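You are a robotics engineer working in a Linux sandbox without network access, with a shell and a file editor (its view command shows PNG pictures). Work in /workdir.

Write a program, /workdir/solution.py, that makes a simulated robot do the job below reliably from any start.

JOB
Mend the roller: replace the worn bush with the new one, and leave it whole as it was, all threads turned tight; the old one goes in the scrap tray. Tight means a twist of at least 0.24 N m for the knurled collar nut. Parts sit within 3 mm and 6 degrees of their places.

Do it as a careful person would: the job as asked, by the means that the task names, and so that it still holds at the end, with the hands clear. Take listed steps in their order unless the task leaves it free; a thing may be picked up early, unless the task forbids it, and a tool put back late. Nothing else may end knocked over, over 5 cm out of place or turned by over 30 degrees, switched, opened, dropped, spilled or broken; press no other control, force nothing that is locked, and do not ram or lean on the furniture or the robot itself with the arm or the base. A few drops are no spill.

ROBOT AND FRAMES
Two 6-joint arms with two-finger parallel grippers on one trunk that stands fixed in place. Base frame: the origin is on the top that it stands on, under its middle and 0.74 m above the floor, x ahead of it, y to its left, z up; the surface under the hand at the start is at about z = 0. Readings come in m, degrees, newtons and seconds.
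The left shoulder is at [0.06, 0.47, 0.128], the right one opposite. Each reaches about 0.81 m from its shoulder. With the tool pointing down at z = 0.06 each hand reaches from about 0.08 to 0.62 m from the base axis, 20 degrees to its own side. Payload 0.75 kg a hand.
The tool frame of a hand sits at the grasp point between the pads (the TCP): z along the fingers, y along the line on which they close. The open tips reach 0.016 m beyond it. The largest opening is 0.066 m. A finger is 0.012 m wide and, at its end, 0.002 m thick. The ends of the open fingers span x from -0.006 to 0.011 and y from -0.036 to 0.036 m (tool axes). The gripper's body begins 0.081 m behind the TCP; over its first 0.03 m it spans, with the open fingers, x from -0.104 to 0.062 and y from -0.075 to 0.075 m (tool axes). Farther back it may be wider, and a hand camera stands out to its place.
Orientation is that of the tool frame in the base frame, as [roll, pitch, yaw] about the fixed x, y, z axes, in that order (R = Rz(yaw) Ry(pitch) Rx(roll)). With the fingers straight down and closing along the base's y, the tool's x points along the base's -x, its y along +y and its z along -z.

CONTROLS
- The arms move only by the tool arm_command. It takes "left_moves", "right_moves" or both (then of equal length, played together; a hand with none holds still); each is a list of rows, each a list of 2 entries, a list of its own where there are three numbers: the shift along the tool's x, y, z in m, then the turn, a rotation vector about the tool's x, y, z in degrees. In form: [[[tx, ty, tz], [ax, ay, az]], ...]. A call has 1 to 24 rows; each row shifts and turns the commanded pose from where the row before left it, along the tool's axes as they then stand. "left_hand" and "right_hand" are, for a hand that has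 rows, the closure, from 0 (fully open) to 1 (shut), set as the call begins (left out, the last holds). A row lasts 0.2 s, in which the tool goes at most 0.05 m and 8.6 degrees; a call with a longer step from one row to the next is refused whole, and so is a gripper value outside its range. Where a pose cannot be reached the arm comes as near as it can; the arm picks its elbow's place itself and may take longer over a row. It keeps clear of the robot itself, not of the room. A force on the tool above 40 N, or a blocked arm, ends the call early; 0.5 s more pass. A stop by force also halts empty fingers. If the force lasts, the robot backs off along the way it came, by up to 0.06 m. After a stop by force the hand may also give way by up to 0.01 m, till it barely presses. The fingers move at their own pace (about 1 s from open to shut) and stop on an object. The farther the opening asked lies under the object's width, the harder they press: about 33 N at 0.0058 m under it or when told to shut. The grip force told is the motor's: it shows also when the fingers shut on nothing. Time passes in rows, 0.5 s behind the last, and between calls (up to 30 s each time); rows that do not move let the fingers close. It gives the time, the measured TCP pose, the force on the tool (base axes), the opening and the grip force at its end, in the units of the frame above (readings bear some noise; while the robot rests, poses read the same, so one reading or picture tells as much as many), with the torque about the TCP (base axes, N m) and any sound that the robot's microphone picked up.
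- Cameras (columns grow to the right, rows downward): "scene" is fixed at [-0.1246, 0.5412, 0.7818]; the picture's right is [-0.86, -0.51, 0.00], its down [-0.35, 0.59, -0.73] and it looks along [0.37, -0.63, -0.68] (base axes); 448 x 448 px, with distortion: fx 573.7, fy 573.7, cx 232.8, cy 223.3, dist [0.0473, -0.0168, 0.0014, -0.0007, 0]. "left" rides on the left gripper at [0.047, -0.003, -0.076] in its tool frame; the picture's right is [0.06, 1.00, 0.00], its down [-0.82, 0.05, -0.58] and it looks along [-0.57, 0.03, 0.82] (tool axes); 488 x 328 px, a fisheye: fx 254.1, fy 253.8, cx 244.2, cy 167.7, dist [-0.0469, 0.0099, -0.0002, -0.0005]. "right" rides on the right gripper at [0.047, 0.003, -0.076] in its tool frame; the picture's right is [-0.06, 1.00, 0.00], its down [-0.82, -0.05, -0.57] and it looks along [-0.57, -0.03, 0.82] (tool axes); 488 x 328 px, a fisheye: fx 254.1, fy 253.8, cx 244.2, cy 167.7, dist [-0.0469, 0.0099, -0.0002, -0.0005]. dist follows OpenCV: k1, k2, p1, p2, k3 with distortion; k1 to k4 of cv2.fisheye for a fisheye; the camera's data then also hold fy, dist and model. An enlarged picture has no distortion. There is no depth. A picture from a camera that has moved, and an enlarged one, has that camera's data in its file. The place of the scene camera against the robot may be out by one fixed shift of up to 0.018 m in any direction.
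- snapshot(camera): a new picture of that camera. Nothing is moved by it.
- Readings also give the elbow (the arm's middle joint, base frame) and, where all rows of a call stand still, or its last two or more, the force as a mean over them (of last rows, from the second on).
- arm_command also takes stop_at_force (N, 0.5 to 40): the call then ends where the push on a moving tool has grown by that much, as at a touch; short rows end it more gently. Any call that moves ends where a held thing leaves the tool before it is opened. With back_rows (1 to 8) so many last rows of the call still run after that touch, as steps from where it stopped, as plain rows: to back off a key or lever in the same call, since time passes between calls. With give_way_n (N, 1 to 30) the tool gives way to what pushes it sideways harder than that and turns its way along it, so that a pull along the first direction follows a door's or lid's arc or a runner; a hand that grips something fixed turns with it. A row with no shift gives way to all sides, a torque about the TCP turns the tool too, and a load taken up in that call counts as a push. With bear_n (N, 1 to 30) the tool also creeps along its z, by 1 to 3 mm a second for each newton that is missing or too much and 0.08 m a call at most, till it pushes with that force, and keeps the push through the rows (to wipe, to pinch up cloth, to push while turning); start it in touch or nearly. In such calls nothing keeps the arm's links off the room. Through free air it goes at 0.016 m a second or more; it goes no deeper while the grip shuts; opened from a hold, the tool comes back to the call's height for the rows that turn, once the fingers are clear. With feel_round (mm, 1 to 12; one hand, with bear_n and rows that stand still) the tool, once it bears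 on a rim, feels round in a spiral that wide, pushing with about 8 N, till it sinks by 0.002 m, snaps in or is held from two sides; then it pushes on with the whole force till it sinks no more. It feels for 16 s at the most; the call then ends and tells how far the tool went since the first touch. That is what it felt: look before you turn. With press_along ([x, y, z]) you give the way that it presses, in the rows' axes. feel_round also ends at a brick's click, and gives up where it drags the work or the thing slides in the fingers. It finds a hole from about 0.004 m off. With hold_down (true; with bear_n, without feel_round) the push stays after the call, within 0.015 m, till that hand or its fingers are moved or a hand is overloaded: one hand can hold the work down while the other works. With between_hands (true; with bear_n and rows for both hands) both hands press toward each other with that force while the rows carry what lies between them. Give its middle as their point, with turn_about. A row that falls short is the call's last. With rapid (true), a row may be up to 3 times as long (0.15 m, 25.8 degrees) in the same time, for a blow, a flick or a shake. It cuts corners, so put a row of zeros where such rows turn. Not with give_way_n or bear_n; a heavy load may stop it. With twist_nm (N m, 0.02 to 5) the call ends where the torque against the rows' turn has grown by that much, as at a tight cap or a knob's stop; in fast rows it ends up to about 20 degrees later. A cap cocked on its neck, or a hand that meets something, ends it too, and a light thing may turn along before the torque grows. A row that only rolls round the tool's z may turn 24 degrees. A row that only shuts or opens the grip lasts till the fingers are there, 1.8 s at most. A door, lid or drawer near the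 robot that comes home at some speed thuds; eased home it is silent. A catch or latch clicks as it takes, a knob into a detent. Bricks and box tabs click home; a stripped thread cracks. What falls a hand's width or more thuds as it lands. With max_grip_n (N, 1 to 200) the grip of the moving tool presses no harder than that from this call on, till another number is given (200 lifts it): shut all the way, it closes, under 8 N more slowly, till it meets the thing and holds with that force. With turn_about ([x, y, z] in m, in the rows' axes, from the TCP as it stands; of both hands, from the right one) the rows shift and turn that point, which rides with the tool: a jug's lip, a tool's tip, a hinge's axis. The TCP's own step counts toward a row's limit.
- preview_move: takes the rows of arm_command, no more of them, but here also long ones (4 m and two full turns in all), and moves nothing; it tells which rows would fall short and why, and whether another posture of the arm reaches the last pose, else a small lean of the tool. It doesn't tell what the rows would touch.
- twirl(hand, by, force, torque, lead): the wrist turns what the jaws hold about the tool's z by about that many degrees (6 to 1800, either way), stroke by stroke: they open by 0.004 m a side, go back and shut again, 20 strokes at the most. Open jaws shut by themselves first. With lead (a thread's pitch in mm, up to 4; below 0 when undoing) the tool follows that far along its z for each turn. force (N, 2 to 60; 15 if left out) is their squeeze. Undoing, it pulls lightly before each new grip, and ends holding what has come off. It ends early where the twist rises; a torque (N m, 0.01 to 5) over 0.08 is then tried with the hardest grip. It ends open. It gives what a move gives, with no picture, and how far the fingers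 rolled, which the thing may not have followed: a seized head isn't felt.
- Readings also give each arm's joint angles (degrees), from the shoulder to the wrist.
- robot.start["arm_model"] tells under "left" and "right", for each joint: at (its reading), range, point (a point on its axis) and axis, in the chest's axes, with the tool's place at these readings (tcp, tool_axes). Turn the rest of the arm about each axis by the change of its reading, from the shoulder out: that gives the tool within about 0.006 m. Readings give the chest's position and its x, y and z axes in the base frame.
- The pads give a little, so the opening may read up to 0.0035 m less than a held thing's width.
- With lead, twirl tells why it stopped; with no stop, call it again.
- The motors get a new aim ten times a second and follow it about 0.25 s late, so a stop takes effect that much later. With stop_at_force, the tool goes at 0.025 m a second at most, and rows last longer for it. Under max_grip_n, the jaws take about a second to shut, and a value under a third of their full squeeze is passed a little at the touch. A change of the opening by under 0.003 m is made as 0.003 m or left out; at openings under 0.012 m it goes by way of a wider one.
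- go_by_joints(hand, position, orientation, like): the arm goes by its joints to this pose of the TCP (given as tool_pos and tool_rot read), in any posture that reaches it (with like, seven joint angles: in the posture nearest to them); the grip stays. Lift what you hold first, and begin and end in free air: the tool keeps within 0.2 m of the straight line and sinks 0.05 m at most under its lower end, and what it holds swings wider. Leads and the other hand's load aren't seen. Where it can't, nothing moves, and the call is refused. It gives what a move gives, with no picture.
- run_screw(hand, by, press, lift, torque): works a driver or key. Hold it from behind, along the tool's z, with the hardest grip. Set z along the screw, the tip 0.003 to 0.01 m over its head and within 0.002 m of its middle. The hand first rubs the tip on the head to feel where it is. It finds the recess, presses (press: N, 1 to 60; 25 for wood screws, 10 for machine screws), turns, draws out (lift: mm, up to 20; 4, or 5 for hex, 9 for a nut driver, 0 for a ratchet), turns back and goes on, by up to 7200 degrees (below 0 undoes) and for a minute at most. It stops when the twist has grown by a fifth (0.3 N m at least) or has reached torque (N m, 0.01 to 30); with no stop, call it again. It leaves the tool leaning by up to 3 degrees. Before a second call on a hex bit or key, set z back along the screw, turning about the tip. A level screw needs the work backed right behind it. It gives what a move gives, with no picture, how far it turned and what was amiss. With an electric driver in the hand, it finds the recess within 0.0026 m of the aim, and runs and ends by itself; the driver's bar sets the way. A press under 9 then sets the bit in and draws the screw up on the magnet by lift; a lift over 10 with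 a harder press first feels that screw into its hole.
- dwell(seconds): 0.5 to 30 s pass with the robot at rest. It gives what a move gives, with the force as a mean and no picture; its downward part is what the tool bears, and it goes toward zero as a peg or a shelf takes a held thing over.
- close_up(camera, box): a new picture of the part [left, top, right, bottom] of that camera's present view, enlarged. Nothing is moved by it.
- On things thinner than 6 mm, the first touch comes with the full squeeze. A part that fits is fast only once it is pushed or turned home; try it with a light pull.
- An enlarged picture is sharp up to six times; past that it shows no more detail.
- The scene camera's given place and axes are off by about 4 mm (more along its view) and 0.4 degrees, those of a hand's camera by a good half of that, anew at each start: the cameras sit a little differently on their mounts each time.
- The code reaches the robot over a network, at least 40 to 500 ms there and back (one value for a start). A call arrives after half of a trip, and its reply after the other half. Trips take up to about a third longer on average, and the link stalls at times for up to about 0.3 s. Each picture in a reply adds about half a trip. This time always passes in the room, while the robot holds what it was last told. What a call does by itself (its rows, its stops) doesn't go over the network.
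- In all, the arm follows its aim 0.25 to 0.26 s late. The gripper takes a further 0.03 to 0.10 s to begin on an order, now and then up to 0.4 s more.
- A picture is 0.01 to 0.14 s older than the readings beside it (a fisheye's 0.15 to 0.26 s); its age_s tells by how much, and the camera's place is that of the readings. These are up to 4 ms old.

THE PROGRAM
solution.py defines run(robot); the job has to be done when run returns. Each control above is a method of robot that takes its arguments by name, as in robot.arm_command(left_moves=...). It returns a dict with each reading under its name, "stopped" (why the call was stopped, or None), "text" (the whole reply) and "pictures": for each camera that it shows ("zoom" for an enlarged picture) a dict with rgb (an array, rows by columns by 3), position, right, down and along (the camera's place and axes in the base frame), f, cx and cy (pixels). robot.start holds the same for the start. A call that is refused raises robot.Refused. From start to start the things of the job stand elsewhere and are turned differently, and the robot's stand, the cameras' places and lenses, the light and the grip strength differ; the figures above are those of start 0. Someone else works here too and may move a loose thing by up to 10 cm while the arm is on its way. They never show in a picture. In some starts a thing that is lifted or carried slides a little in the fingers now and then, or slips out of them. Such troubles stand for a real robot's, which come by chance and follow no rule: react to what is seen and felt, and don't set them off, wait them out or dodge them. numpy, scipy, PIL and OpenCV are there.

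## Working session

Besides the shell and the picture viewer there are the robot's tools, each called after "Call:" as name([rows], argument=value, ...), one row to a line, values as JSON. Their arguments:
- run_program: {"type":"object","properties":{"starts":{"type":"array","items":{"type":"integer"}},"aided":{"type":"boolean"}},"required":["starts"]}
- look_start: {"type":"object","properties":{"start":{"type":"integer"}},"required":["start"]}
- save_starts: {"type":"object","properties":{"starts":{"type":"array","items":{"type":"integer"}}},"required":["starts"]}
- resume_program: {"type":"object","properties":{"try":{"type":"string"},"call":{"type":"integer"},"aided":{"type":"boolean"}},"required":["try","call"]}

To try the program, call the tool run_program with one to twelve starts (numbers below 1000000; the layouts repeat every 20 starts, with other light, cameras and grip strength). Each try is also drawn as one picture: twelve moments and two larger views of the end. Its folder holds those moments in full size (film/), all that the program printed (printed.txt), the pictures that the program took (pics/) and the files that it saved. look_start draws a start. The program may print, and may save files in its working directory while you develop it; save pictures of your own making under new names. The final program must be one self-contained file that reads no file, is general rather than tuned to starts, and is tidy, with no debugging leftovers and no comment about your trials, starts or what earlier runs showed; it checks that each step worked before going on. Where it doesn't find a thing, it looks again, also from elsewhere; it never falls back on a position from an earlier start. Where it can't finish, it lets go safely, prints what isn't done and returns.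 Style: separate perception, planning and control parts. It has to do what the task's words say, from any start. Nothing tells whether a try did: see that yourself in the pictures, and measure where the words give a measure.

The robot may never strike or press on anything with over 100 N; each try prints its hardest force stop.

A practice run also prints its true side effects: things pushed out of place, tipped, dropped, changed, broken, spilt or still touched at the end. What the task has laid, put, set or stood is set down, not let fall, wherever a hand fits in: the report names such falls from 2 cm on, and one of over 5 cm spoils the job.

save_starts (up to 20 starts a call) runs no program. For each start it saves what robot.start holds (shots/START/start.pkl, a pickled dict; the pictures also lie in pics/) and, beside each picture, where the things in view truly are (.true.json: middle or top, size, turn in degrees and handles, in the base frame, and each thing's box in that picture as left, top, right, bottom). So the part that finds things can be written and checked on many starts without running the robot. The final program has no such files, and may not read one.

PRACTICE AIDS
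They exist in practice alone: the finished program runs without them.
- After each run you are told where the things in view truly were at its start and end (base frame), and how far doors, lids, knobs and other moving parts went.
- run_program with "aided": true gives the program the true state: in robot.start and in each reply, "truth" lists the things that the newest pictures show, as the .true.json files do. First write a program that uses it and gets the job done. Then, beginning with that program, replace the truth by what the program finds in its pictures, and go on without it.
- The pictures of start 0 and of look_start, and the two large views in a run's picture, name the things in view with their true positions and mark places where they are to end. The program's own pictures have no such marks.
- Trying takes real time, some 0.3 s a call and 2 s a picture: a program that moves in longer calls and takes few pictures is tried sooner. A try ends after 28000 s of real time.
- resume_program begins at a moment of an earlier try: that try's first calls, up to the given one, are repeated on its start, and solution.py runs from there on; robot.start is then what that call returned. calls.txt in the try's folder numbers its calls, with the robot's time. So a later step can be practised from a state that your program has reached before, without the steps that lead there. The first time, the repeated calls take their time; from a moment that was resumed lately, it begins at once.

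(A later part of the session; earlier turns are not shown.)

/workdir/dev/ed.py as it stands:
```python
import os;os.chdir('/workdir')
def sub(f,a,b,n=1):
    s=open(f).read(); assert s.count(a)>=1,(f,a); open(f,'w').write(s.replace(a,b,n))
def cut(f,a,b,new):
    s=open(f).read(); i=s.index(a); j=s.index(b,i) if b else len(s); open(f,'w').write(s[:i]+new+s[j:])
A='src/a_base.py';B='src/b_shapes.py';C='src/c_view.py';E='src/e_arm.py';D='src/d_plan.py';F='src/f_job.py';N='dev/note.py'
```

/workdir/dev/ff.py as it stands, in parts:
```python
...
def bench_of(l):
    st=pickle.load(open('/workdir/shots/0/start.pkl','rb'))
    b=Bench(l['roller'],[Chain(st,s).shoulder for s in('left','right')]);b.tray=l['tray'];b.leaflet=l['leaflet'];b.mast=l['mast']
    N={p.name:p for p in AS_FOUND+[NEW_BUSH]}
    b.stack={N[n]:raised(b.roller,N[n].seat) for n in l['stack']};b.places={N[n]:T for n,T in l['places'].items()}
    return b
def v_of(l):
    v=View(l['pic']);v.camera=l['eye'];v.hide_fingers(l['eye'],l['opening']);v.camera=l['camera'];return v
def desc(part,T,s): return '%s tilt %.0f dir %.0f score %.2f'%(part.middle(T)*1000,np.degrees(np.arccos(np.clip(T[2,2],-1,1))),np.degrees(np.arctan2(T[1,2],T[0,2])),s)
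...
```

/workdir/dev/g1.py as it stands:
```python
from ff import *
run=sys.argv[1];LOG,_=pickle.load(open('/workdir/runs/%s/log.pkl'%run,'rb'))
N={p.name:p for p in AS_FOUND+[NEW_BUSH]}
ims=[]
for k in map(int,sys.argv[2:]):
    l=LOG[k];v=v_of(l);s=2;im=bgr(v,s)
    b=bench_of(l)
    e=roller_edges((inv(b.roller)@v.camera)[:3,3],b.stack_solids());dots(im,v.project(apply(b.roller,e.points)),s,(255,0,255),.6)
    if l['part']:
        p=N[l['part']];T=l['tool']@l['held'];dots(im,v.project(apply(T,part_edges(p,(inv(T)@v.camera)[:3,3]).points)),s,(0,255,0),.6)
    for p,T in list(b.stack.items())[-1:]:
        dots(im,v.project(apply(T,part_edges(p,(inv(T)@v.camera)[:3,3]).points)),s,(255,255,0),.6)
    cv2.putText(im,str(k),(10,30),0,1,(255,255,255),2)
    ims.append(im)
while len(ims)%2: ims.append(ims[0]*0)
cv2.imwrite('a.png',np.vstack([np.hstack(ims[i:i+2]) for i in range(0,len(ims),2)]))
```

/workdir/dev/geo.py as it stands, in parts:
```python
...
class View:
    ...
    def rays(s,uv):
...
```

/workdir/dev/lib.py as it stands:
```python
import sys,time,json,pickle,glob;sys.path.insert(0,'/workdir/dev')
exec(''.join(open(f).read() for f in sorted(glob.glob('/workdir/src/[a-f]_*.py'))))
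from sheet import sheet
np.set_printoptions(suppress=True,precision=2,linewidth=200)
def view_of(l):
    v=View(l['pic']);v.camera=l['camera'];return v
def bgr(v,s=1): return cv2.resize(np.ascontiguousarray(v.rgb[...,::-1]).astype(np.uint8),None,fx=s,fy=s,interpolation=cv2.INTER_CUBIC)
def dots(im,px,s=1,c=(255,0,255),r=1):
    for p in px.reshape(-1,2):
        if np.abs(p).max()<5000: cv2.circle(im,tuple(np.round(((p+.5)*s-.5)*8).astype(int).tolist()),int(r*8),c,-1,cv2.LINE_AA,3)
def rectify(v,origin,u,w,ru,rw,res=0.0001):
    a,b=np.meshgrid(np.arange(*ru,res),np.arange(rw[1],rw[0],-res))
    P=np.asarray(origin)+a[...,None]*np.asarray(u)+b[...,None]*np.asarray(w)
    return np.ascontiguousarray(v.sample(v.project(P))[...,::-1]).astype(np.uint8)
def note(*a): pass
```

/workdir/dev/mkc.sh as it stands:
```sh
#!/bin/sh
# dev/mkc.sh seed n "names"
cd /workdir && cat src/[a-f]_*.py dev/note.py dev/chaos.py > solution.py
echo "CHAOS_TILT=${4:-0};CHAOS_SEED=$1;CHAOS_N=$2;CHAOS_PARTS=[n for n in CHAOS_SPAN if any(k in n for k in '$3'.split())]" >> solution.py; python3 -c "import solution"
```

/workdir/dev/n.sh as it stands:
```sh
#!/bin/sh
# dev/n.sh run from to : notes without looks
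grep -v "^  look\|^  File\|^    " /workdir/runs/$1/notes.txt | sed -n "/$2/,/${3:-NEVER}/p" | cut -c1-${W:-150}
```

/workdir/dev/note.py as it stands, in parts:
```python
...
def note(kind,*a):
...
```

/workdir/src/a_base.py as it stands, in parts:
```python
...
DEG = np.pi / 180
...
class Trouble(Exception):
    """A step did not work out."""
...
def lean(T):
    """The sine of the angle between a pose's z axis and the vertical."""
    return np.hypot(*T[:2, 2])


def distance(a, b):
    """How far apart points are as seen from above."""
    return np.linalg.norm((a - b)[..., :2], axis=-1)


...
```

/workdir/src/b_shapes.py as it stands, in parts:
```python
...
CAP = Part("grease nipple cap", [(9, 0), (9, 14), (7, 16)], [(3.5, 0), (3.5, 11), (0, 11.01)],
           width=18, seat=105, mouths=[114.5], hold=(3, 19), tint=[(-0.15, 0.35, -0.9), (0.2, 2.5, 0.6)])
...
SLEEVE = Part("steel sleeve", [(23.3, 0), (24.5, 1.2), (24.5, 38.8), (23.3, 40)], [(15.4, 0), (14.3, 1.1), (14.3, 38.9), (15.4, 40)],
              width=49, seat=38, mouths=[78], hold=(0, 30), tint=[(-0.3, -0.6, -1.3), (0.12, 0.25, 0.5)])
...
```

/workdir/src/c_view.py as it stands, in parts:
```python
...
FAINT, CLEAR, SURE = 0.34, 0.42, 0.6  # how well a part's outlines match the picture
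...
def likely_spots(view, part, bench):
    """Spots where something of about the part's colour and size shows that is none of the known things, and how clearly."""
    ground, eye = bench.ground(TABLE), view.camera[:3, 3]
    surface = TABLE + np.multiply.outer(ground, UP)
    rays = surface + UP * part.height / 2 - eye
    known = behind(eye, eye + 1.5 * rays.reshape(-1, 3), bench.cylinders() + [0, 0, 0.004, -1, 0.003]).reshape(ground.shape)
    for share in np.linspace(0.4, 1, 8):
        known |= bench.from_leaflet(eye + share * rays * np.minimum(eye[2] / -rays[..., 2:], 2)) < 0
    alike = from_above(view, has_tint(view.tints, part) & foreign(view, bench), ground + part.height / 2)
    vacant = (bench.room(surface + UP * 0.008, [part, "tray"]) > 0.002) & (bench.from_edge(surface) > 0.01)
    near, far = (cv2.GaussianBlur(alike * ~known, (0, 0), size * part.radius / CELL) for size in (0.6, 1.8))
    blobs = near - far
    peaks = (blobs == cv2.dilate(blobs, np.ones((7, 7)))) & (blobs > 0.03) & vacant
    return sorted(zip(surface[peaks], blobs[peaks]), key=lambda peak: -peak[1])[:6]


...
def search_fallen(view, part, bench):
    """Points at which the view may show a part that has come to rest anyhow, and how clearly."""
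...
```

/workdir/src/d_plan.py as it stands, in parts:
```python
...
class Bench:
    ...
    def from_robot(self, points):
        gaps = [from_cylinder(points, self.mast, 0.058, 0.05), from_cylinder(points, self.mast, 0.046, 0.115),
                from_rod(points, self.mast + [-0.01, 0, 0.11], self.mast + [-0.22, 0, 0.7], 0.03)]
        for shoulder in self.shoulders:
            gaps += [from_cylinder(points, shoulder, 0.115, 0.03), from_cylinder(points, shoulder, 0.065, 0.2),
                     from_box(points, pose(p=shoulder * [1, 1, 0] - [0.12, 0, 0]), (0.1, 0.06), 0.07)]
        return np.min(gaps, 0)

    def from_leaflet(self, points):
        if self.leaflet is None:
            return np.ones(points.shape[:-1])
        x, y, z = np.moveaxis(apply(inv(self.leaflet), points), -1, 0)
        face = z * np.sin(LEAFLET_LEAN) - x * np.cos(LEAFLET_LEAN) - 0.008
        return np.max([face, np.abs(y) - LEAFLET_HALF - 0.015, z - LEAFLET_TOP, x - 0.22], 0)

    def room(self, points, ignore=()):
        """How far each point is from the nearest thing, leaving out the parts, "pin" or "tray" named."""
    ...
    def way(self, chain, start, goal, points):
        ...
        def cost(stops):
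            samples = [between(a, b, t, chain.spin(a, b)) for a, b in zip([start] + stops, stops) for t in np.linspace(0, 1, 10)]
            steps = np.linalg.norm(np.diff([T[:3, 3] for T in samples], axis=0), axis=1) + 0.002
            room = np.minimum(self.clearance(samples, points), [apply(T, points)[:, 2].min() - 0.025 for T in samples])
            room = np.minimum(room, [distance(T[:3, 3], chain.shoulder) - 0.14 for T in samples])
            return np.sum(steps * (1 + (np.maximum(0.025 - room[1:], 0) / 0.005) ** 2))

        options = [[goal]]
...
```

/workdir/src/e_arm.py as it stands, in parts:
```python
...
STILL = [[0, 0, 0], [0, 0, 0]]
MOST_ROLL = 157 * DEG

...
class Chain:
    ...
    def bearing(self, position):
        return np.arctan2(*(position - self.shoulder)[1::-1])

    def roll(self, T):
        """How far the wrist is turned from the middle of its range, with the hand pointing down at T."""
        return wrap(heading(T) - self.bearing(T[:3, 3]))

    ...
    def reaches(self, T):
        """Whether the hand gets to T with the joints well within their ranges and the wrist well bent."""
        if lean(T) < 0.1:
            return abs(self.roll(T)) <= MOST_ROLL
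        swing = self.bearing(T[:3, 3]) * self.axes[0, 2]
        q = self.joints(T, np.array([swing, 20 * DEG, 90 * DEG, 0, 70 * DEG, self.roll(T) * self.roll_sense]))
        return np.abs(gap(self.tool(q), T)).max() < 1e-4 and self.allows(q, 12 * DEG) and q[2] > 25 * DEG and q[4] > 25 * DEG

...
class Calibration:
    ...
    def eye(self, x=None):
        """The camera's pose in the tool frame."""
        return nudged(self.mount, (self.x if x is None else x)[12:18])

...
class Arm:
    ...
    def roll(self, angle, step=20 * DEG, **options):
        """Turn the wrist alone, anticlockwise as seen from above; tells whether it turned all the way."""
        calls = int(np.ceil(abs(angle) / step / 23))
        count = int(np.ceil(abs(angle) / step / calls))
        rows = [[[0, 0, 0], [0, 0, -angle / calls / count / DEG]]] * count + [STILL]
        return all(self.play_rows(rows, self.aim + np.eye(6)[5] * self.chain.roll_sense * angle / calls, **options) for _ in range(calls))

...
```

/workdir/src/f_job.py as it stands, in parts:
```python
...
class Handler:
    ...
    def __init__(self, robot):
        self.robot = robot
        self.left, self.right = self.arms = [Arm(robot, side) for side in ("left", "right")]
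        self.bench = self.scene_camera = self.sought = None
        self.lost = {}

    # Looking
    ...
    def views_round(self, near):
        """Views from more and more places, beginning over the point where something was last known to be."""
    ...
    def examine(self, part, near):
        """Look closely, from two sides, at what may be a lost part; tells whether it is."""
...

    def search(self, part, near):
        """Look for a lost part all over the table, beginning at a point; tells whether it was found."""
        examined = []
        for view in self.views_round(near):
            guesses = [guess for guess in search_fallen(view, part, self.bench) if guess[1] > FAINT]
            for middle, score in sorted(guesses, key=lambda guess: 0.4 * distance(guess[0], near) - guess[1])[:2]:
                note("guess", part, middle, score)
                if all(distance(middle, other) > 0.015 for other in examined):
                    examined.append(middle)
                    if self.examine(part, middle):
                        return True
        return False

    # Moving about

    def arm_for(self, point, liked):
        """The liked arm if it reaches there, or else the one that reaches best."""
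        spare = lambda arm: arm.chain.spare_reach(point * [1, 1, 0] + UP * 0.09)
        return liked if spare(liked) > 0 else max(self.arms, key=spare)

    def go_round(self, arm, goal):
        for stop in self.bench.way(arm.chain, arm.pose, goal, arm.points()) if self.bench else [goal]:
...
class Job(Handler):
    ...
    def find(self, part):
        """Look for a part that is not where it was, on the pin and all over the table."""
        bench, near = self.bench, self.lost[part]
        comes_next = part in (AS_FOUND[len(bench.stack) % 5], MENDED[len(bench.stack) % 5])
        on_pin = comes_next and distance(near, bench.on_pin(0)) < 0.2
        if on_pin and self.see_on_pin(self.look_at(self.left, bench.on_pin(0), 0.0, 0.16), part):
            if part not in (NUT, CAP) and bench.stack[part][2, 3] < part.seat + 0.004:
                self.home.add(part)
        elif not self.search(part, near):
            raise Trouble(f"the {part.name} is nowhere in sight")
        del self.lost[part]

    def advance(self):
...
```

```bash
cd /workdir; python3 - <<'E'
exec(open('/workdir/dev/ed.py').read())
sub(C,"""        known |= bench.from_leaflet(eye + share * rays * np.minimum(eye[2] / -rays[..., 2:], 2)) < 0
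""","""        passed = eye + share * rays * np.minimum(eye[2] / -rays[..., 2:], 2)
        known |= (bench.from_leaflet(passed) < 0) | (bench.from_robot(passed) < 0)
""")
sub(E,"MOST_ROLL = 157 * DEG","MOST_ROLL, MOST_SWING = 157 * DEG, 165 * DEG")
sub(E,"            return abs(self.roll(T)) <= MOST_ROLL\n","            return abs(self.roll(T)) <= MOST_ROLL and abs(self.bearing(T[:3, 3])) <= MOST_SWING\n")
sub(D,"""            return np.sum(steps * (1 + (np.maximum(0.025 - room[1:], 0) / 0.005) ** 2))
""","""            round_the_back = np.abs(np.diff([chain.bearing(T[:3, 3]) for T in samples])).max() > np.pi
            return np.sum(steps * (1 + (np.maximum(0.025 - room[1:], 0) / 0.005) ** 2)) + 1000 * round_the_back
""")
cut(F,"    def search(self","    # Moving about",'''    def search(self, part, near):
        """Look for a lost part all over the table, beginning at a point; tells whether it was found."""
        for view in self.views_round(near):
            guesses = [guess for guess in search_fallen(view, part, self.bench) if guess[1] > FAINT]
            for middle, score in sorted(guesses, key=lambda guess: 0.4 * distance(guess[0], near) - guess[1])[:2]:
                note("guess", part, middle, score)
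                if all(distance(middle, other) > 0.015 for other in self.examined):
                    self.examined.append(middle)
                    if self.examine(part, middle):
                        return True
        return False

''')
sub(F,"        self.lost = {}\n","        self.lost, self.examined = {}, []\n")
sub(F,"""        elif not self.search(part, near):
            raise Trouble(f"the {part.name} is nowhere in sight")
        del self.lost[part]
""","""        else:
            found = self.search(part, near)
            self.examined.clear()
            if not found:
                raise Trouble(f"the {part.name} is nowhere in sight")
        del self.lost[part]
""")
E
cd dev; python3 - <<'E'
from ff import *
LOG,_=pickle.load(open('/workdir/runs/027_start9/log.pkl','rb'))
for k in (55,58):
    l=LOG[k];b=bench_of(l);t=time.time();print(likely_spots(v_of(l),SLEEVE,b),time.time()-t)
E
```

```text
[(array([ 0.54, -0.02,  0.  ]), np.float32(0.19504674)), (array([0.47, 0.  , 0.  ]), np.float32(0.041510187)), (array([0.4 , 0.02, 0.  ]), np.float32(0.03709754))] 0.8523423671722412
[] 0.5202054977416992
```

```bash
cd /workdir; dev/mkc.sh 3 2 "new sleeve cap" 1
```

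```text
(no output)
```

Call:
run_program(starts=[9,104,107,110,113,115], aided=true)

```text
start 9: the program ran to its end; ended at 1130 s after 558 calls; force stops 0; side effects: none; picture: runs/030_start9/film.png
truly, at the start (base frame, m): new bush middle [0.22, 0.006, 0.022], turned 33.0 degrees; steel sleeve middle [0.19, 0.15, 0.058], turned -90.0 degrees; thrust collar middle [0.19, 0.15, 0.084], turned -90.0 degrees; knurled collar nut middle [0.19, 0.15, 0.097], turned -90.0 degrees; grease nipple cap middle [0.19, 0.15, 0.113], turned -90.0 degrees; scrap tray top [0.21, -0.2, 0.004], turned -93.0 degrees; roller leaflet middle [0.421, 0.244, 0.133], turned -86.0 degrees; scrap tray middle [0.21, -0.2, 0.018], turned -93.0 degrees
truly, at the end (base frame, m): steel sleeve middle [0.19, 0.15, 0.058], turned -84.0 degrees; thrust collar middle [0.19, 0.149, 0.084], turned -90.0 degrees; knurled collar nut middle [0.19, 0.15, 0.097], turned 134.0 degrees; grease nipple cap middle [0.19, 0.15, 0.113], turned -108.0 degrees; worn bush middle [0.208, -0.199, 0.026], turned -91.0 degrees; scrap tray top [0.21, -0.2, 0.004], turned -93.0 degrees; roller leaflet middle [0.421, 0.244, 0.133], turned -86.0 degrees; scrap tray middle [0.21, -0.2, 0.018], turned -93.0 degrees
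chaos {'new bush': 0, 'grease nipple cap': 3}
Trouble: the new bush slipped from the right hand.
SLIP new bush near [237.9 -64.6 116.7] truth [([0.087, -0.068, 0.017], 98)]
The roller is mended and the worn bush is in the scrap tray.
cpu 106 pics 101

start 104: the program ran to its end; ended at 1109 s after 593 calls; force stops 0; side effects: br cap is still touched; picture: runs/030_start104/film.png
truly, at the start (base frame, m): new bush middle [0.207, 0.016, 0.022], turned -170.0 degrees; steel sleeve middle [0.19, 0.15, 0.058], turned -90.0 degrees; thrust collar middle [0.19, 0.15, 0.084], turned -90.0 degrees; knurled collar nut middle [0.19, 0.15, 0.097], turned -90.0 degrees; grease nipple cap middle [0.19, 0.15, 0.113], turned -90.0 degrees; scrap tray top [0.21, -0.2, 0.004], turned -93.0 degrees; roller leaflet middle [0.423, 0.083, 0.133], turned -100.0 degrees; scrap tray middle [0.21, -0.2, 0.018], turned -93.0 degrees
truly, at the end (base frame, m): steel sleeve middle [0.191, 0.15, 0.058], turned -57.0 degrees; thrust collar middle [0.19, 0.149, 0.084], turned -96.0 degrees; knurled collar nut middle [0.19, 0.15, 0.097], turned -119.0 degrees; grease nipple cap middle [-0.075, 0.287, 0.02], turned 145.0 degrees; worn bush middle [0.211, -0.198, 0.026], turned -90.0 degrees; scrap tray top [0.21, -0.2, 0.004], turned -93.0 degrees; scrap tray middle [0.21, -0.2, 0.018], turned -93.0 degrees
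chaos {'steel sleeve': 1, 'grease nipple cap': 1}
Trouble: the grease nipple cap slipped from the left hand.
SLIP grease nipple cap near [ 50.8 138.2 129.2] truth [([-0.083, 0.287, 0.009], 90)]
Trouble: the steel sleeve slipped from the left hand.
SLIP steel sleeve near [ 46.7 187.1 126.8] truth [([0.025, 0.159, 0.025], 90)]
Trouble: the grease nipple cap finds nothing to stand on.
Trouble: the grease nipple cap finds nothing to stand on.
Trouble: the grease nipple cap finds nothing to stand on.
Trouble: the grease nipple cap finds nothing to stand on.
Stopped: the grease nipple cap finds nothing to stand on.
Stopped: the grease nipple cap finds nothing to stand on.
Not done: fitting the grease nipple cap.
cpu 69 pics 105

start 107: the program ran to its end; ended at 1158 s after 583 calls; force stops 0; side effects: none; picture: runs/030_start107/film.png
truly, at the start (base frame, m): new bush middle [0.073, -0.077, 0.022], turned -123.0 degrees; steel sleeve middle [0.24, 0.05, 0.058], turned -90.0 degrees; thrust collar middle [0.24, 0.05, 0.084], turned -90.0 degrees; knurled collar nut middle [0.24, 0.05, 0.097], turned -90.0 degrees; grease nipple cap middle [0.24, 0.05, 0.113], turned -90.0 degrees; scrap tray top [0.303, -0.175, 0.004], turned -71.0 degrees; roller leaflet middle [0.47, 0.176, 0.133], turned -94.0 degrees; scrap tray middle [0.303, -0.175, 0.018], turned -71.0 degrees
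truly, at the end (base frame, m): steel sleeve middle [0.24, 0.051, 0.058], turned 98.0 degrees; thrust collar middle [0.24, 0.049, 0.084], turned -85.0 degrees; knurled collar nut middle [0.24, 0.05, 0.097], turned -120.0 degrees; grease nipple cap middle [0.24, 0.05, 0.113], turned -91.0 degrees; worn bush middle [0.305, -0.175, 0.026], turned -106.0 degrees; scrap tray top [0.303, -0.175, 0.004], turned -71.0 degrees; roller leaflet middle [0.47, 0.176, 0.133], turned -94.0 degrees; scrap tray middle [0.303, -0.175, 0.018], turned -71.0 degrees
chaos {'grease nipple cap': 3, 'steel sleeve': 2}
Trouble: the steel sleeve slipped from the left hand.
SLIP steel sleeve near [188.7 214.4 167.5] truth [([0.026, 0.119, 0.02], 0)]
The roller is mended and the worn bush is in the scrap tray.
cpu 126 pics 104

start 110: the program ran to its end; ended at 2928 s after 1349 calls; force stops 0; side effects: none; picture: runs/030_start110/film.png
truly, at the start (base frame, m): new bush middle [0.278, -0.052, 0.022], turned -94.0 degrees; steel sleeve middle [0.24, 0.1, 0.058], turned -90.0 degrees; thrust collar middle [0.24, 0.1, 0.084], turned -90.0 degrees; knurled collar nut middle [0.24, 0.1, 0.097], turned -90.0 degrees; grease nipple cap middle [0.24, 0.1, 0.113], turned -90.0 degrees; scrap tray top [0.26, -0.25, 0.004], turned -93.0 degrees; roller leaflet middle [0.478, 0.095, 0.133], turned -90.0 degrees; scrap tray middle [0.26, -0.25, 0.018], turned -93.0 degrees
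truly, at the end (base frame, m): new bush middle [0.261, -0.047, 0.017], turned 87.0 degrees; steel sleeve middle [0.37, 0.094, 0.02], turned -52.0 degrees; thrust collar middle [0.004, 0.195, 0.005], turned -90.0 degrees; knurled collar nut middle [0.086, 0.246, 0.008], turned -112.0 degrees; grease nipple cap middle [0.083, 0.157, 0.008], turned -90.0 degrees; worn bush middle [0.262, -0.247, 0.026], turned -91.0 degrees; scrap tray top [0.26, -0.25, 0.004], turned -93.0 degrees; scrap tray middle [0.26, -0.25, 0.018], turned -93.0 degrees
chaos {'steel sleeve': 0, 'new bush': 1}
Trouble: the steel sleeve slipped from the left hand.
SLIP steel sleeve near [247.  120.5 168.9] truth [([0.37, 0.094, 0.02], 180)]
Trouble: the new bush slipped from the right hand.
SLIP new bush near [198.1 -97.6 130.9] truth [([0.168, -0.082, 0.017], 98)]
Trouble: something is in the way of the left hand.
Trouble: something is in the way of the left hand.
Not done: fitting the new bush, fitting the steel sleeve, fitting the thrust collar, fitting the collar nut, fitting the grease nipple cap.
cpu 231 pics 208

start 113: the program ran to its end; ended at 567 s after 238 calls; force stops 0; side effects: br roller on the floor; picture: runs/030_start113/film.png
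truly, at the start (base frame, m): new bush middle [0.315, -0.039, 0.022], turned -32.0 degrees; steel sleeve middle [0.24, 0.1, 0.058], turned -90.0 degrees; thrust collar middle [0.24, 0.1, 0.084], turned -90.0 degrees; knurled collar nut middle [0.24, 0.1, 0.097], turned -90.0 degrees; grease nipple cap middle [0.24, 0.1, 0.113], turned -90.0 degrees; scrap tray top [0.258, -0.17, 0.004], turned 120.0 degrees; roller leaflet middle [0.498, 0.017, 0.133], turned -90.0 degrees; scrap tray middle [0.258, -0.17, 0.018], turned 120.0 degrees
truly, at the end (base frame, m): new bush middle [0.315, -0.039, 0.022], turned -32.0 degrees; thrust collar middle [0.007, 0.19, 0.005], turned -90.0 degrees; knurled collar nut middle [0.084, 0.252, 0.008], turned -108.0 degrees; grease nipple cap middle [0.086, 0.16, 0.008], turned -90.0 degrees; worn bush middle [0.24, 0.1, 0.056], turned -90.0 degrees; scrap tray top [0.258, -0.17, 0.004], turned 120.0 degrees; scrap tray middle [0.258, -0.17, 0.018], turned 120.0 degrees
chaos {'new bush': 0, 'steel sleeve': 1}
Trouble: the steel sleeve slipped from the left hand.
SLIP steel sleeve near [207.8 270.7 138.4] truth [([-1.094, -1.131, -0.715], 90)]
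Trouble: the left arm did not follow.
Trouble: the left arm did not follow.
Trouble: the left arm did not follow.
Trouble: the left arm did not follow.
Stopped: the left arm did not follow.
Stopped: the left arm did not follow.
Not done: scrapping the worn bush, fitting the new bush, fitting the steel sleeve, fitting the thrust collar, fitting the collar nut, fitting the grease nipple cap.
cpu 92 pics 54

start 115: the program ran to its end; ended at 2936 s after 1331 calls; force stops 0; side effects: br roller was dropped, not set down; br bush was dropped, not set down; br nut was dropped, not set down; picture: runs/030_start115/film.png
truly, at the start (base frame, m): new bush middle [0.357, -0.066, 0.022], turned 174.0 degrees; steel sleeve middle [0.29, 0.1, 0.058], turned -90.0 degrees; thrust collar middle [0.29, 0.1, 0.084], turned -90.0 degrees; knurled collar nut middle [0.29, 0.1, 0.097], turned -90.0 degrees; grease nipple cap middle [0.29, 0.1, 0.113], turned -90.0 degrees; scrap tray top [0.31, -0.25, 0.004], turned -93.0 degrees; roller leaflet middle [0.544, 0.098, 0.133], turned -98.0 degrees; scrap tray middle [0.31, -0.25, 0.018], turned -93.0 degrees
truly, at the end (base frame, m): steel sleeve middle [0.29, 0.1, 0.058], turned -34.0 degrees; thrust collar middle [0.29, 0.1, 0.084], turned -62.0 degrees; knurled collar nut middle [0.29, 0.1, 0.097], turned 106.0 degrees; grease nipple cap middle [0.086, 0.169, 0.008], turned -102.0 degrees; worn bush middle [0.311, -0.25, 0.026], turned -87.0 degrees; scrap tray top [0.31, -0.25, 0.004], turned -93.0 degrees; roller leaflet middle [0.544, 0.098, 0.133], turned -98.0 degrees; scrap tray middle [0.31, -0.25, 0.018], turned -93.0 degrees
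chaos {'steel sleeve': 0, 'new bush': 0}
Trouble: the collar nut slipped from the left hand.
SLIP collar nut near [225.3 132.  170.2] truth [([0.166, 0.282, 0.008], 180)]
Trouble: the steel sleeve slipped from the left hand.
SLIP steel sleeve near [227.2 125.6 173. ] truth [([0.033, 0.117, 0.02], 180)]
Trouble: the new bush slipped from the right hand.
SLIP new bush near [331.6 -75.  117. ] truth [([0.212, -0.111, 0.017], 98)]
Trouble: the fingers missed the collar nut.
Trouble: the fingers missed the collar nut.
Trouble: the fingers missed the collar nut.
Trouble: the fingers missed the collar nut.
Stopped: the fingers missed the collar nut.
Stopped: the left arm was stopped on its way.
Not done: fitting the collar nut, fitting the grease nipple cap.
cpu 148 pics 173
```

```bash
cd /workdir; W=190 dev/n.sh 030_start104 "SLIP grease" | grep -v "entered\|  seat\|  twist\|height collar nut" | awk 'NR<12 || /pick_up left grease/{p=1} NR==12{p=0} p' | head -70
```

```text
SLIP grease nipple cap near [ 50.8 138.2 129.2] truth [([-0.083, 0.287, 0.009], 90)]
find grease nipple cap call 39
  height grease nipple cap [201.8 149.1 110. ] 0.22
  guess grease nipple cap [-75. 290.   8.] 1.2
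  examined grease nipple cap [-72.  287.    9.6] tilt 111 dir 69 0.61 truth [([-0.083, 0.287, 0.009], 90, -108.0)]
unscrew call 51
  held collar nut [-1.8  0.2 22.6] [1.7 0. ] 0.67 0.0342
set_down left left [101.8 209.1   0. ]  call 117
  held collar nut [-1.3  0.1 22. ] [1. 0.] 0.57 0.0342
  bare [ 50. 210.   0.] seen 1.00 other 0.00
  held collar nut [-1.2 -0.1 21.8] [1.3 0. ] 0.5 0.0342
pick_up left grease nipple cap call 479
  spot grease nipple cap (array([-75.8, 279.8,  12.5]), array([ 0.4,  0.9, -0.4])) 0.43
set_down left left [-70.8 290.4  75.1] call 489
  held grease nipple cap [-10.2  -0.1  13.9] [54.7  0.2] 0.46 0.0151
  bare [-70. 290.   0.] seen 1.00 other 0.00
  held grease nipple cap [-14.8  -0.1  25.7] [52.6  0.2] 0.61 0.0151
  push depth 1.0 lag -0.9 moved 7.5 F -1.7 give 2.0
  push depth 2.5 lag -0.9 moved 1.5 F -2.1 give 2.0
  push depth 4.0 lag 0.0 moved 0.6 F -1.0 give 2.0
  push depth 5.5 lag -0.5 moved 2.0 F -2.2 give 2.0
  push depth 7.0 lag -0.3 moved 1.3 F -1.4 give 2.0
  push depth 8.5 lag -0.5 moved 1.7 F -2.2 give 2.0
  push depth 10.0 lag -0.2 moved 1.2 F -1.9 give 2.0
  push depth 11.5 lag -0.2 moved 1.4 F -0.7 give 2.0
  push depth 13.0 lag 0.2 moved 1.1 F -0.1 give 2.0
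  push depth 14.5 lag -1.0 moved 2.7 F -1.1 give 2.0
  held grease nipple cap [-20.   -0.1  24.4] [47.9  0.2] 0.76 0.0151
TROUBLE the grease nipple cap finds nothing to stand on
recover  call 507
set_down left left [-65.7 290.5 159.2] call 511
  held grease nipple cap [-20.7  -0.3  25.5] [47.8  0.2] 0.77 0.0151
  bare [-70. 290.   0.] seen 1.00 other 0.00
  held grease nipple cap [-19.5  -0.4  23.8] [47.8  0.3] 0.7 0.0151
  push depth 1.0 lag 0.5 moved 6.3 F 0.4 give 2.0
  push depth 2.5 lag 0.1 moved 1.9 F -0.4 give 2.0
  push depth 4.0 lag 0.4 moved 1.2 F 0.7 give 2.0
  push depth 5.5 lag 0.2 moved 1.6 F -0.9 give 2.0
  push depth 7.0 lag 0.1 moved 1.7 F -0.2 give 2.0
  push depth 8.5 lag 0.3 moved 1.2 F 0.6 give 2.0
  push depth 10.0 lag 0.4 moved 1.4 F -1.7 give 2.0
  push depth 11.5 lag -0.5 moved 2.4 F -0.8 give 2.0
  push depth 13.0 lag 0.3 moved 0.7 F -0.7 give 2.0
  push depth 14.5 lag 0.3 moved 1.4 F 0.4 give 2.0
  held grease nipple cap [-18.7  -0.4  22.6] [47.8  0.3] 0.68 0.0151
TROUBLE the grease nipple cap finds nothing to stand on
recover  call 529
set_down left left [-65.8 287.7 158.5] call 533
  held grease nipple cap [-19.   -0.5  23. ] [47.9  0.3] 0.77 0.0151
  bare [-70. 290.   0.] seen 1.00 other 0.00
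  held grease nipple cap [-17.7  -0.4  21.1] [47.8  0.3] 0.69 0.0151
  push depth 1.0 lag -0.4 moved 6.1 F 0.0 give 2.0
  push depth 2.5 lag -1.6 moved 2.7 F -1.3 give 2.0
  push depth 4.0 lag -0.4 moved 0.3 F -1.0 give 2.0
  push depth 5.5 lag -1.1 moved 2.2 F -0.5 give 2.0
  push depth 7.0 lag -0.0 moved 0.5 F 0.2 give 2.0
  push depth 8.5 lag -0.1 moved 1.5 F 0.7 give 2.0
  push depth 10.0 lag 0.3 moved 1.1 F 0.5 give 2.0
  push depth 11.5 lag -0.3 moved 2.1 F -0.6 give 2.0
  push depth 13.0 lag 1.1 moved 0.1 F 0.3 give 2.0
  push depth 14.5 lag 0.1 moved 2.5 F 0.0 give 2.0
  held grease nipple cap [-18.1  -0.6  33.4] [51.2  0.3] 0.49 0.0151
TROUBLE the grease nipple cap finds nothing to stand on
recover  call 551
set_down left left [-65.1 288.5 157.6] call 555
  held grease nipple cap [-15.5  -0.2  31. ] [50.2  0.2] 0.48 0.0151
  bare [-70. 290.   0.] seen 1.00 other 0.00
  held grease nipple cap [-20.1  -0.2  24.6] [47.8  0.2] 0.73 0.0151
  push depth 1.0 lag 0.4 moved 6.1 F -1.1 give 2.0
  push depth 2.5 lag 0.7 moved 1.2 F -0.6 give 2.0
```

```bash
cd /workdir; W=190 dev/n.sh 030_start110 "SLIP new" | head -90
```

```text
SLIP new bush near [198.1 -97.6 130.9] truth [([0.168, -0.082, 0.017], 98)]
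find new bush call 291
  guess new bush [180. -80.  22.] 0.61
  examined new bush [176. -83.  16.] tilt 99 dir -178 0.45 truth [([0.168, -0.082, 0.017], 98, -88.0)]
pick_up right new bush call 298
  spot new bush (array([196.3, -83.9,  19.3]), array([-1. , -0. , -0.2])) 0.6
set_down right left [200. -20.   0.] call 308
  held new bush [-21.5  -0.5  17.6] [53.1 -0.1] 0.89 0.027
  bare [200. -60.   0.] seen 0.95 other 0.00
  held new bush [-21.2  -0.4  17.7] [53.1 -0.2] 0.81 0.027
  push depth 3.2 lag 1.1 moved 6.6 F 0.5 give 6.5
  push depth 6.5 lag 4.1 moved 0.2 F 3.2 give 6.5
  push depth 9.8 lag 6.7 moved 0.7 F 13.7 give 6.5
  touch -3.1
  spot new bush (array([174.9, -56.2,  19.8]), array([ 1. , -0.3, -0.1])) 0.48
pick_up left new bush call 324
  spot new bush (array([173.9, -51.3,  19.7]), array([ 1. , -0.3, -0.1])) 0.74
set_down left left [205.7 -60.2  67.3] call 343
  held new bush [30.7  0.2 10.8] [-56.8  -0.2] 0.63 0.0272
  bare [210. -60.   0.] seen 1.00 other 0.00
  held new bush [30.7  0.1 11.5] [-56.8  -0.1] 0.76 0.027
  push depth 3.2 lag 2.9 moved 3.4 F 2.4 give 6.5
  push depth 6.5 lag 6.2 moved -0.0 F 1.3 give 6.5
  push depth 9.8 lag 9.3 moved 0.2 F 6.5 give 6.5
  touch -0.5
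  spot new bush (array([188.1, -68.5,  20.5]), array([ 1. ,  0. , -0.1])) 0.76
pick_up left new bush call 358
  spot new bush (array([187.9, -69.8,  20.3]), array([ 1. ,  0. , -0.1])) 0.75
set_down left left [219.8 -66.1  65.1] call 370
  held new bush [29.6  0.3  8.4] [-56.1  -0.1] 0.77 0.0253
  bare [220. -60.   0.] seen 1.00 other 0.00
  held new bush [29.8  0.1  8. ] [-56.1  -0. ] 0.85 0.025
  push depth 3.2 lag 1.9 moved 0.8 F 4.4 give 6.5
  push depth 6.5 lag 4.3 moved 0.9 F 2.4 give 6.5
  push depth 9.8 lag 7.5 moved -0.0 F 5.1 give 6.5
  touch -2.2
  spot new bush (array([195.9, -59.7,  20.5]), array([ 1. , -0. , -0.1])) 0.77
pick_up left new bush call 387
  spot new bush (array([196. , -59.7,  20.7]), array([ 1. , -0. , -0.1])) 0.77
set_down left left [228.2 -60.9  75.9] call 403
  held new bush [29.   0.1 14.3] [-56.3   0.1] 0.63 0.0267
  bare [230. -60.   0.] seen 1.00 other 0.00
  held new bush [28.8 -0.1 14.3] [-56.4   0. ] 0.79 0.0267
  push depth 3.2 lag 1.8 moved 6.1 F 1.2 give 6.5
  push depth 6.5 lag 4.7 moved 0.4 F 6.9 give 6.5
  touch -1.8
  spot new bush (array([206.9, -60.5,  20.3]), array([ 1. ,  0. , -0.1])) 0.76
pick_up left new bush call 420
  spot new bush (array([207. , -60.9,  20.3]), array([ 1. ,  0. , -0.1])) 0.76
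set_down left left [241.1 -61.3  77.5] call 429
  held new bush [31.   0.2 10.7] [-56.8  -0.3] 0.66 0.0265
  bare [230. -60.   0.] seen 1.00 other 0.00
  held new bush [31.1  0.4 10.4] [-56.8  -0.3] 0.75 0.0265
  push depth 3.2 lag 3.2 moved 1.8 F -0.1 give 6.5
  push depth 6.5 lag 6.2 moved 0.3 F 8.5 give 6.5
  touch -0.3
  spot new bush (array([207.6, -61.4,  20.2]), array([ 1. , -0. , -0.1])) 0.75
pick_up left new bush call 446
  spot new bush (array([207.7, -61.4,  20.1]), array([ 1. , -0. , -0.1])) 0.76
set_down left left [240.2 -59.5  68. ] call 459
  held new bush [30.5  0.   9.3] [-56.7   0.1] 0.69 0.0265
  bare [240. -50.   0.] seen 1.00 other 0.00
  held new bush [30.6  0.1  9.1] [-56.7   0. ] 0.74 0.0265
  push depth 3.2 lag 3.0 moved 8.5 F 3.4 give 6.5
  push depth 6.5 lag 6.2 moved 0.1 F 3.8 give 6.5
  push depth 9.8 lag 9.3 moved 0.1 F 3.1 give 6.5
  touch -0.5
  spot new bush (array([218.5, -51.3,  20. ]), array([ 1. , -0. , -0.1])) 0.77
pick_up left new bush call 477
  spot new bush (array([218.5, -51.3,  19.9]), array([ 1. , -0. , -0.1])) 0.77
set_down left left [249.5 -49.   62.3] call 490
  held new bush [29.7 -0.1  9.2] [-56.6   0.3] 0.66 0.0265
  bare [250. -50.   0.] seen 1.00 other 0.00
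  held new bush [29.8 -0.1  8.9] [-56.7   0.3] 0.74 0.0265
  push depth 3.2 lag 6.6 moved 8.7 F 0.9 give 6.5
  push depth 6.5 lag 6.2 moved 3.7 F 3.4 give 6.5
  push depth 9.8 lag 9.1 moved 0.3 F 9.6 give 6.5
  touch -0.6
  spot new bush (array([227.2, -53. ,  20.3]), array([ 1. ,  0. , -0.1])) 0.74
pick_up left new bush call 506
  spot new bush (array([227.2, -52.7,  20.2]), array([ 1. ,  0. , -0.1])) 0.77
set_down left left [257.5 -53.4  74.6] call 518
  held new bush [29.1  0.2  9.6] [-56.2   0.1] 0.64 0.0265
  bare [260. -50.   0.] seen 1.00 other 0.00
  held new bush [28.9  0.1  9.9] [-56.4   0.2] 0.79 0.0265
  push depth 3.2 lag 4.6 moved 7.6 F -1.2 give 6.5
  push depth 6.5 lag 4.1 moved 3.7 F 4.2 give 6.5
  push depth 9.8 lag 7.3 moved 0.1 F 7.0 give 6.5
  touch -2.5
  spot new bush (array([237.7, -52.8,  20. ]), array([ 1. ,  0. , -0.1])) 0.75
```

```bash
cd /workdir; sed -n '/pick_up left grease/,/TROUBLE/p' runs/030_start104/notes.txt | grep look; grep -A6 "^find grease" runs/030_start104/notes.txt | grep look; cd dev; python3 - <<'E'
from ff import *
LOG,_=pickle.load(open('/workdir/runs/030_start104/log.pkl','rb'))
for k,l in enumerate(LOG):
    if l['part']=='grease nipple cap' and k>60:
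        T=l['tool']@l['held'];print(k,l['tool'][:3,3]*1000,'lean',np.degrees(np.arcsin(lean(l['tool']))).round(),desc(CAP,T,0),[(x['centre'],x['tilt'],x['yaw']) for x in l['truth'] if 'cap' in x['name']])
E
```

```text
  look 89 left t 907.8 fix [0. 0. 0.] 1.0 21 at [-272.8  140.6   75.2] -111
  look 90 left t 925.9 fix [-0.  -0.3  0.2] 0.81 30 at [-271.4   49.7  128.7] 0
  look 91 left t 932.9 fix [0. 0. 0.] 0.78 7 at [-269.9  141.1   51.4] 0
  look 92 left t 952.4 fix [0. 0. 0.] 0.0 0 at [-268.   141.2   22.9] 0
  look 8 left t 73.4 fix [-0.1 -0.  -0.1] 0.87 140 at [ -0.2   0.5 158.8] 0
  look 9 left t 76.7 fix [-1.3  0.2  0.3] 0.88 122 at [-152.1  -10.8  168.7] 0
  look 10 left t 90.0 fix [0.4 0.4 0.1] 0.97 84 at [-150.7  -10.4  169.2] 133
  look 11 left t 101.3 fix [ 0.1 -0.1  0.1] 0.78 117 at [-274.9  139.9  108.5] -26
90 [-69.39 198.71 128.6 ] lean 1.0 [-66.78 198.8  112.27] tilt 108 dir 180 score 0.00 [([-0.079, 0.2, 0.117], 90, 9.0)]
91 [-67.56 289.97  51.16] lean 17.0 [-69.11 289.85  21.38] tilt 96 dir 180 score 0.00 [([-0.081, 0.291, 0.04], 90, -179.0)]
92 [-65.45 290.3   22.74] lean 24.0 [-64.78 290.24  -8.95] tilt 100 dir 179 score 0.00 [([-0.08, 0.292, 0.012], 90, -180.0)]
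93 [-123.04  217.64  127.96] lean 1.0 [-111.64  209.47   98.06] tilt 124 dir 143 score 0.00 [([-0.132, 0.218, 0.116], 90, -29.0)]
94 [-66.18 288.6   66.74] lean 34.0 [-70.3  291.14  36.15] tilt 90 dir 144 score 0.00 [([-0.082, 0.293, 0.057], 90, 144.0)]
95 [-65.37 286.42  25.18] lean 33.0 [-69.43 288.81  -3.99] tilt 90 dir 144 score 0.00 [([-0.081, 0.291, 0.015], 90, 145.0)]
96 [-123.27  216.42  129.09] lean 0.0 [-113.45  208.96  101.72] tilt 123 dir 143 score 0.00 [([-0.133, 0.217, 0.118], 90, -36.0)]
97 [-65.95 286.88  64.38] lean 33.0 [-70.08 289.24  36.99] tilt 90 dir 143 score 0.00 [([-0.082, 0.292, 0.054], 90, 145.0)]
98 [-65.32 286.92  21.96] lean 33.0 [-74.72 293.08 -14.95] tilt 83 dir 144 score 0.00 [([-0.081, 0.292, 0.012], 90, 145.0)]
99 [-121.08  216.01  130.15] lean 0.0 [-114.14  211.13   95.31] tilt 119 dir 144 score 0.00 [([-0.131, 0.216, 0.119], 90, -37.0)]
100 [-62.07 283.19  68.34] lean 29.0 [-64.04 284.26  36.48] tilt 95 dir 144 score 0.00 [([-0.077, 0.288, 0.058], 90, 145.0)]
101 [-64.83 286.48  26.74] lean 33.0 [-73.86 292.75  -7.18] tilt 92 dir 144 score 0.00 [([-0.081, 0.291, 0.017], 90, 146.0)]
102 [-122.24  215.88  130.67] lean 0.0 [-111.84  208.53  102.01] tilt 121 dir 144 score 0.00 [([-0.132, 0.216, 0.119], 90, -48.0)]
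103 [-67.1  288.82  65.69] lean 31.0 [-75.04 294.73  30.27] tilt 95 dir 143 score 0.00 [([-0.083, 0.294, 0.055], 90, 144.0)]
104 [-58.87 281.73  28.84] lean 36.0 [-64.22 285.31  -3.59] tilt 87 dir 144 score 0.00 [([-0.075, 0.287, 0.02], 90, 145.0)]
```

```bash
cd /workdir/dev; python3 g1.py 030_start104 89 90 91 93
```

```text
(no output)
```

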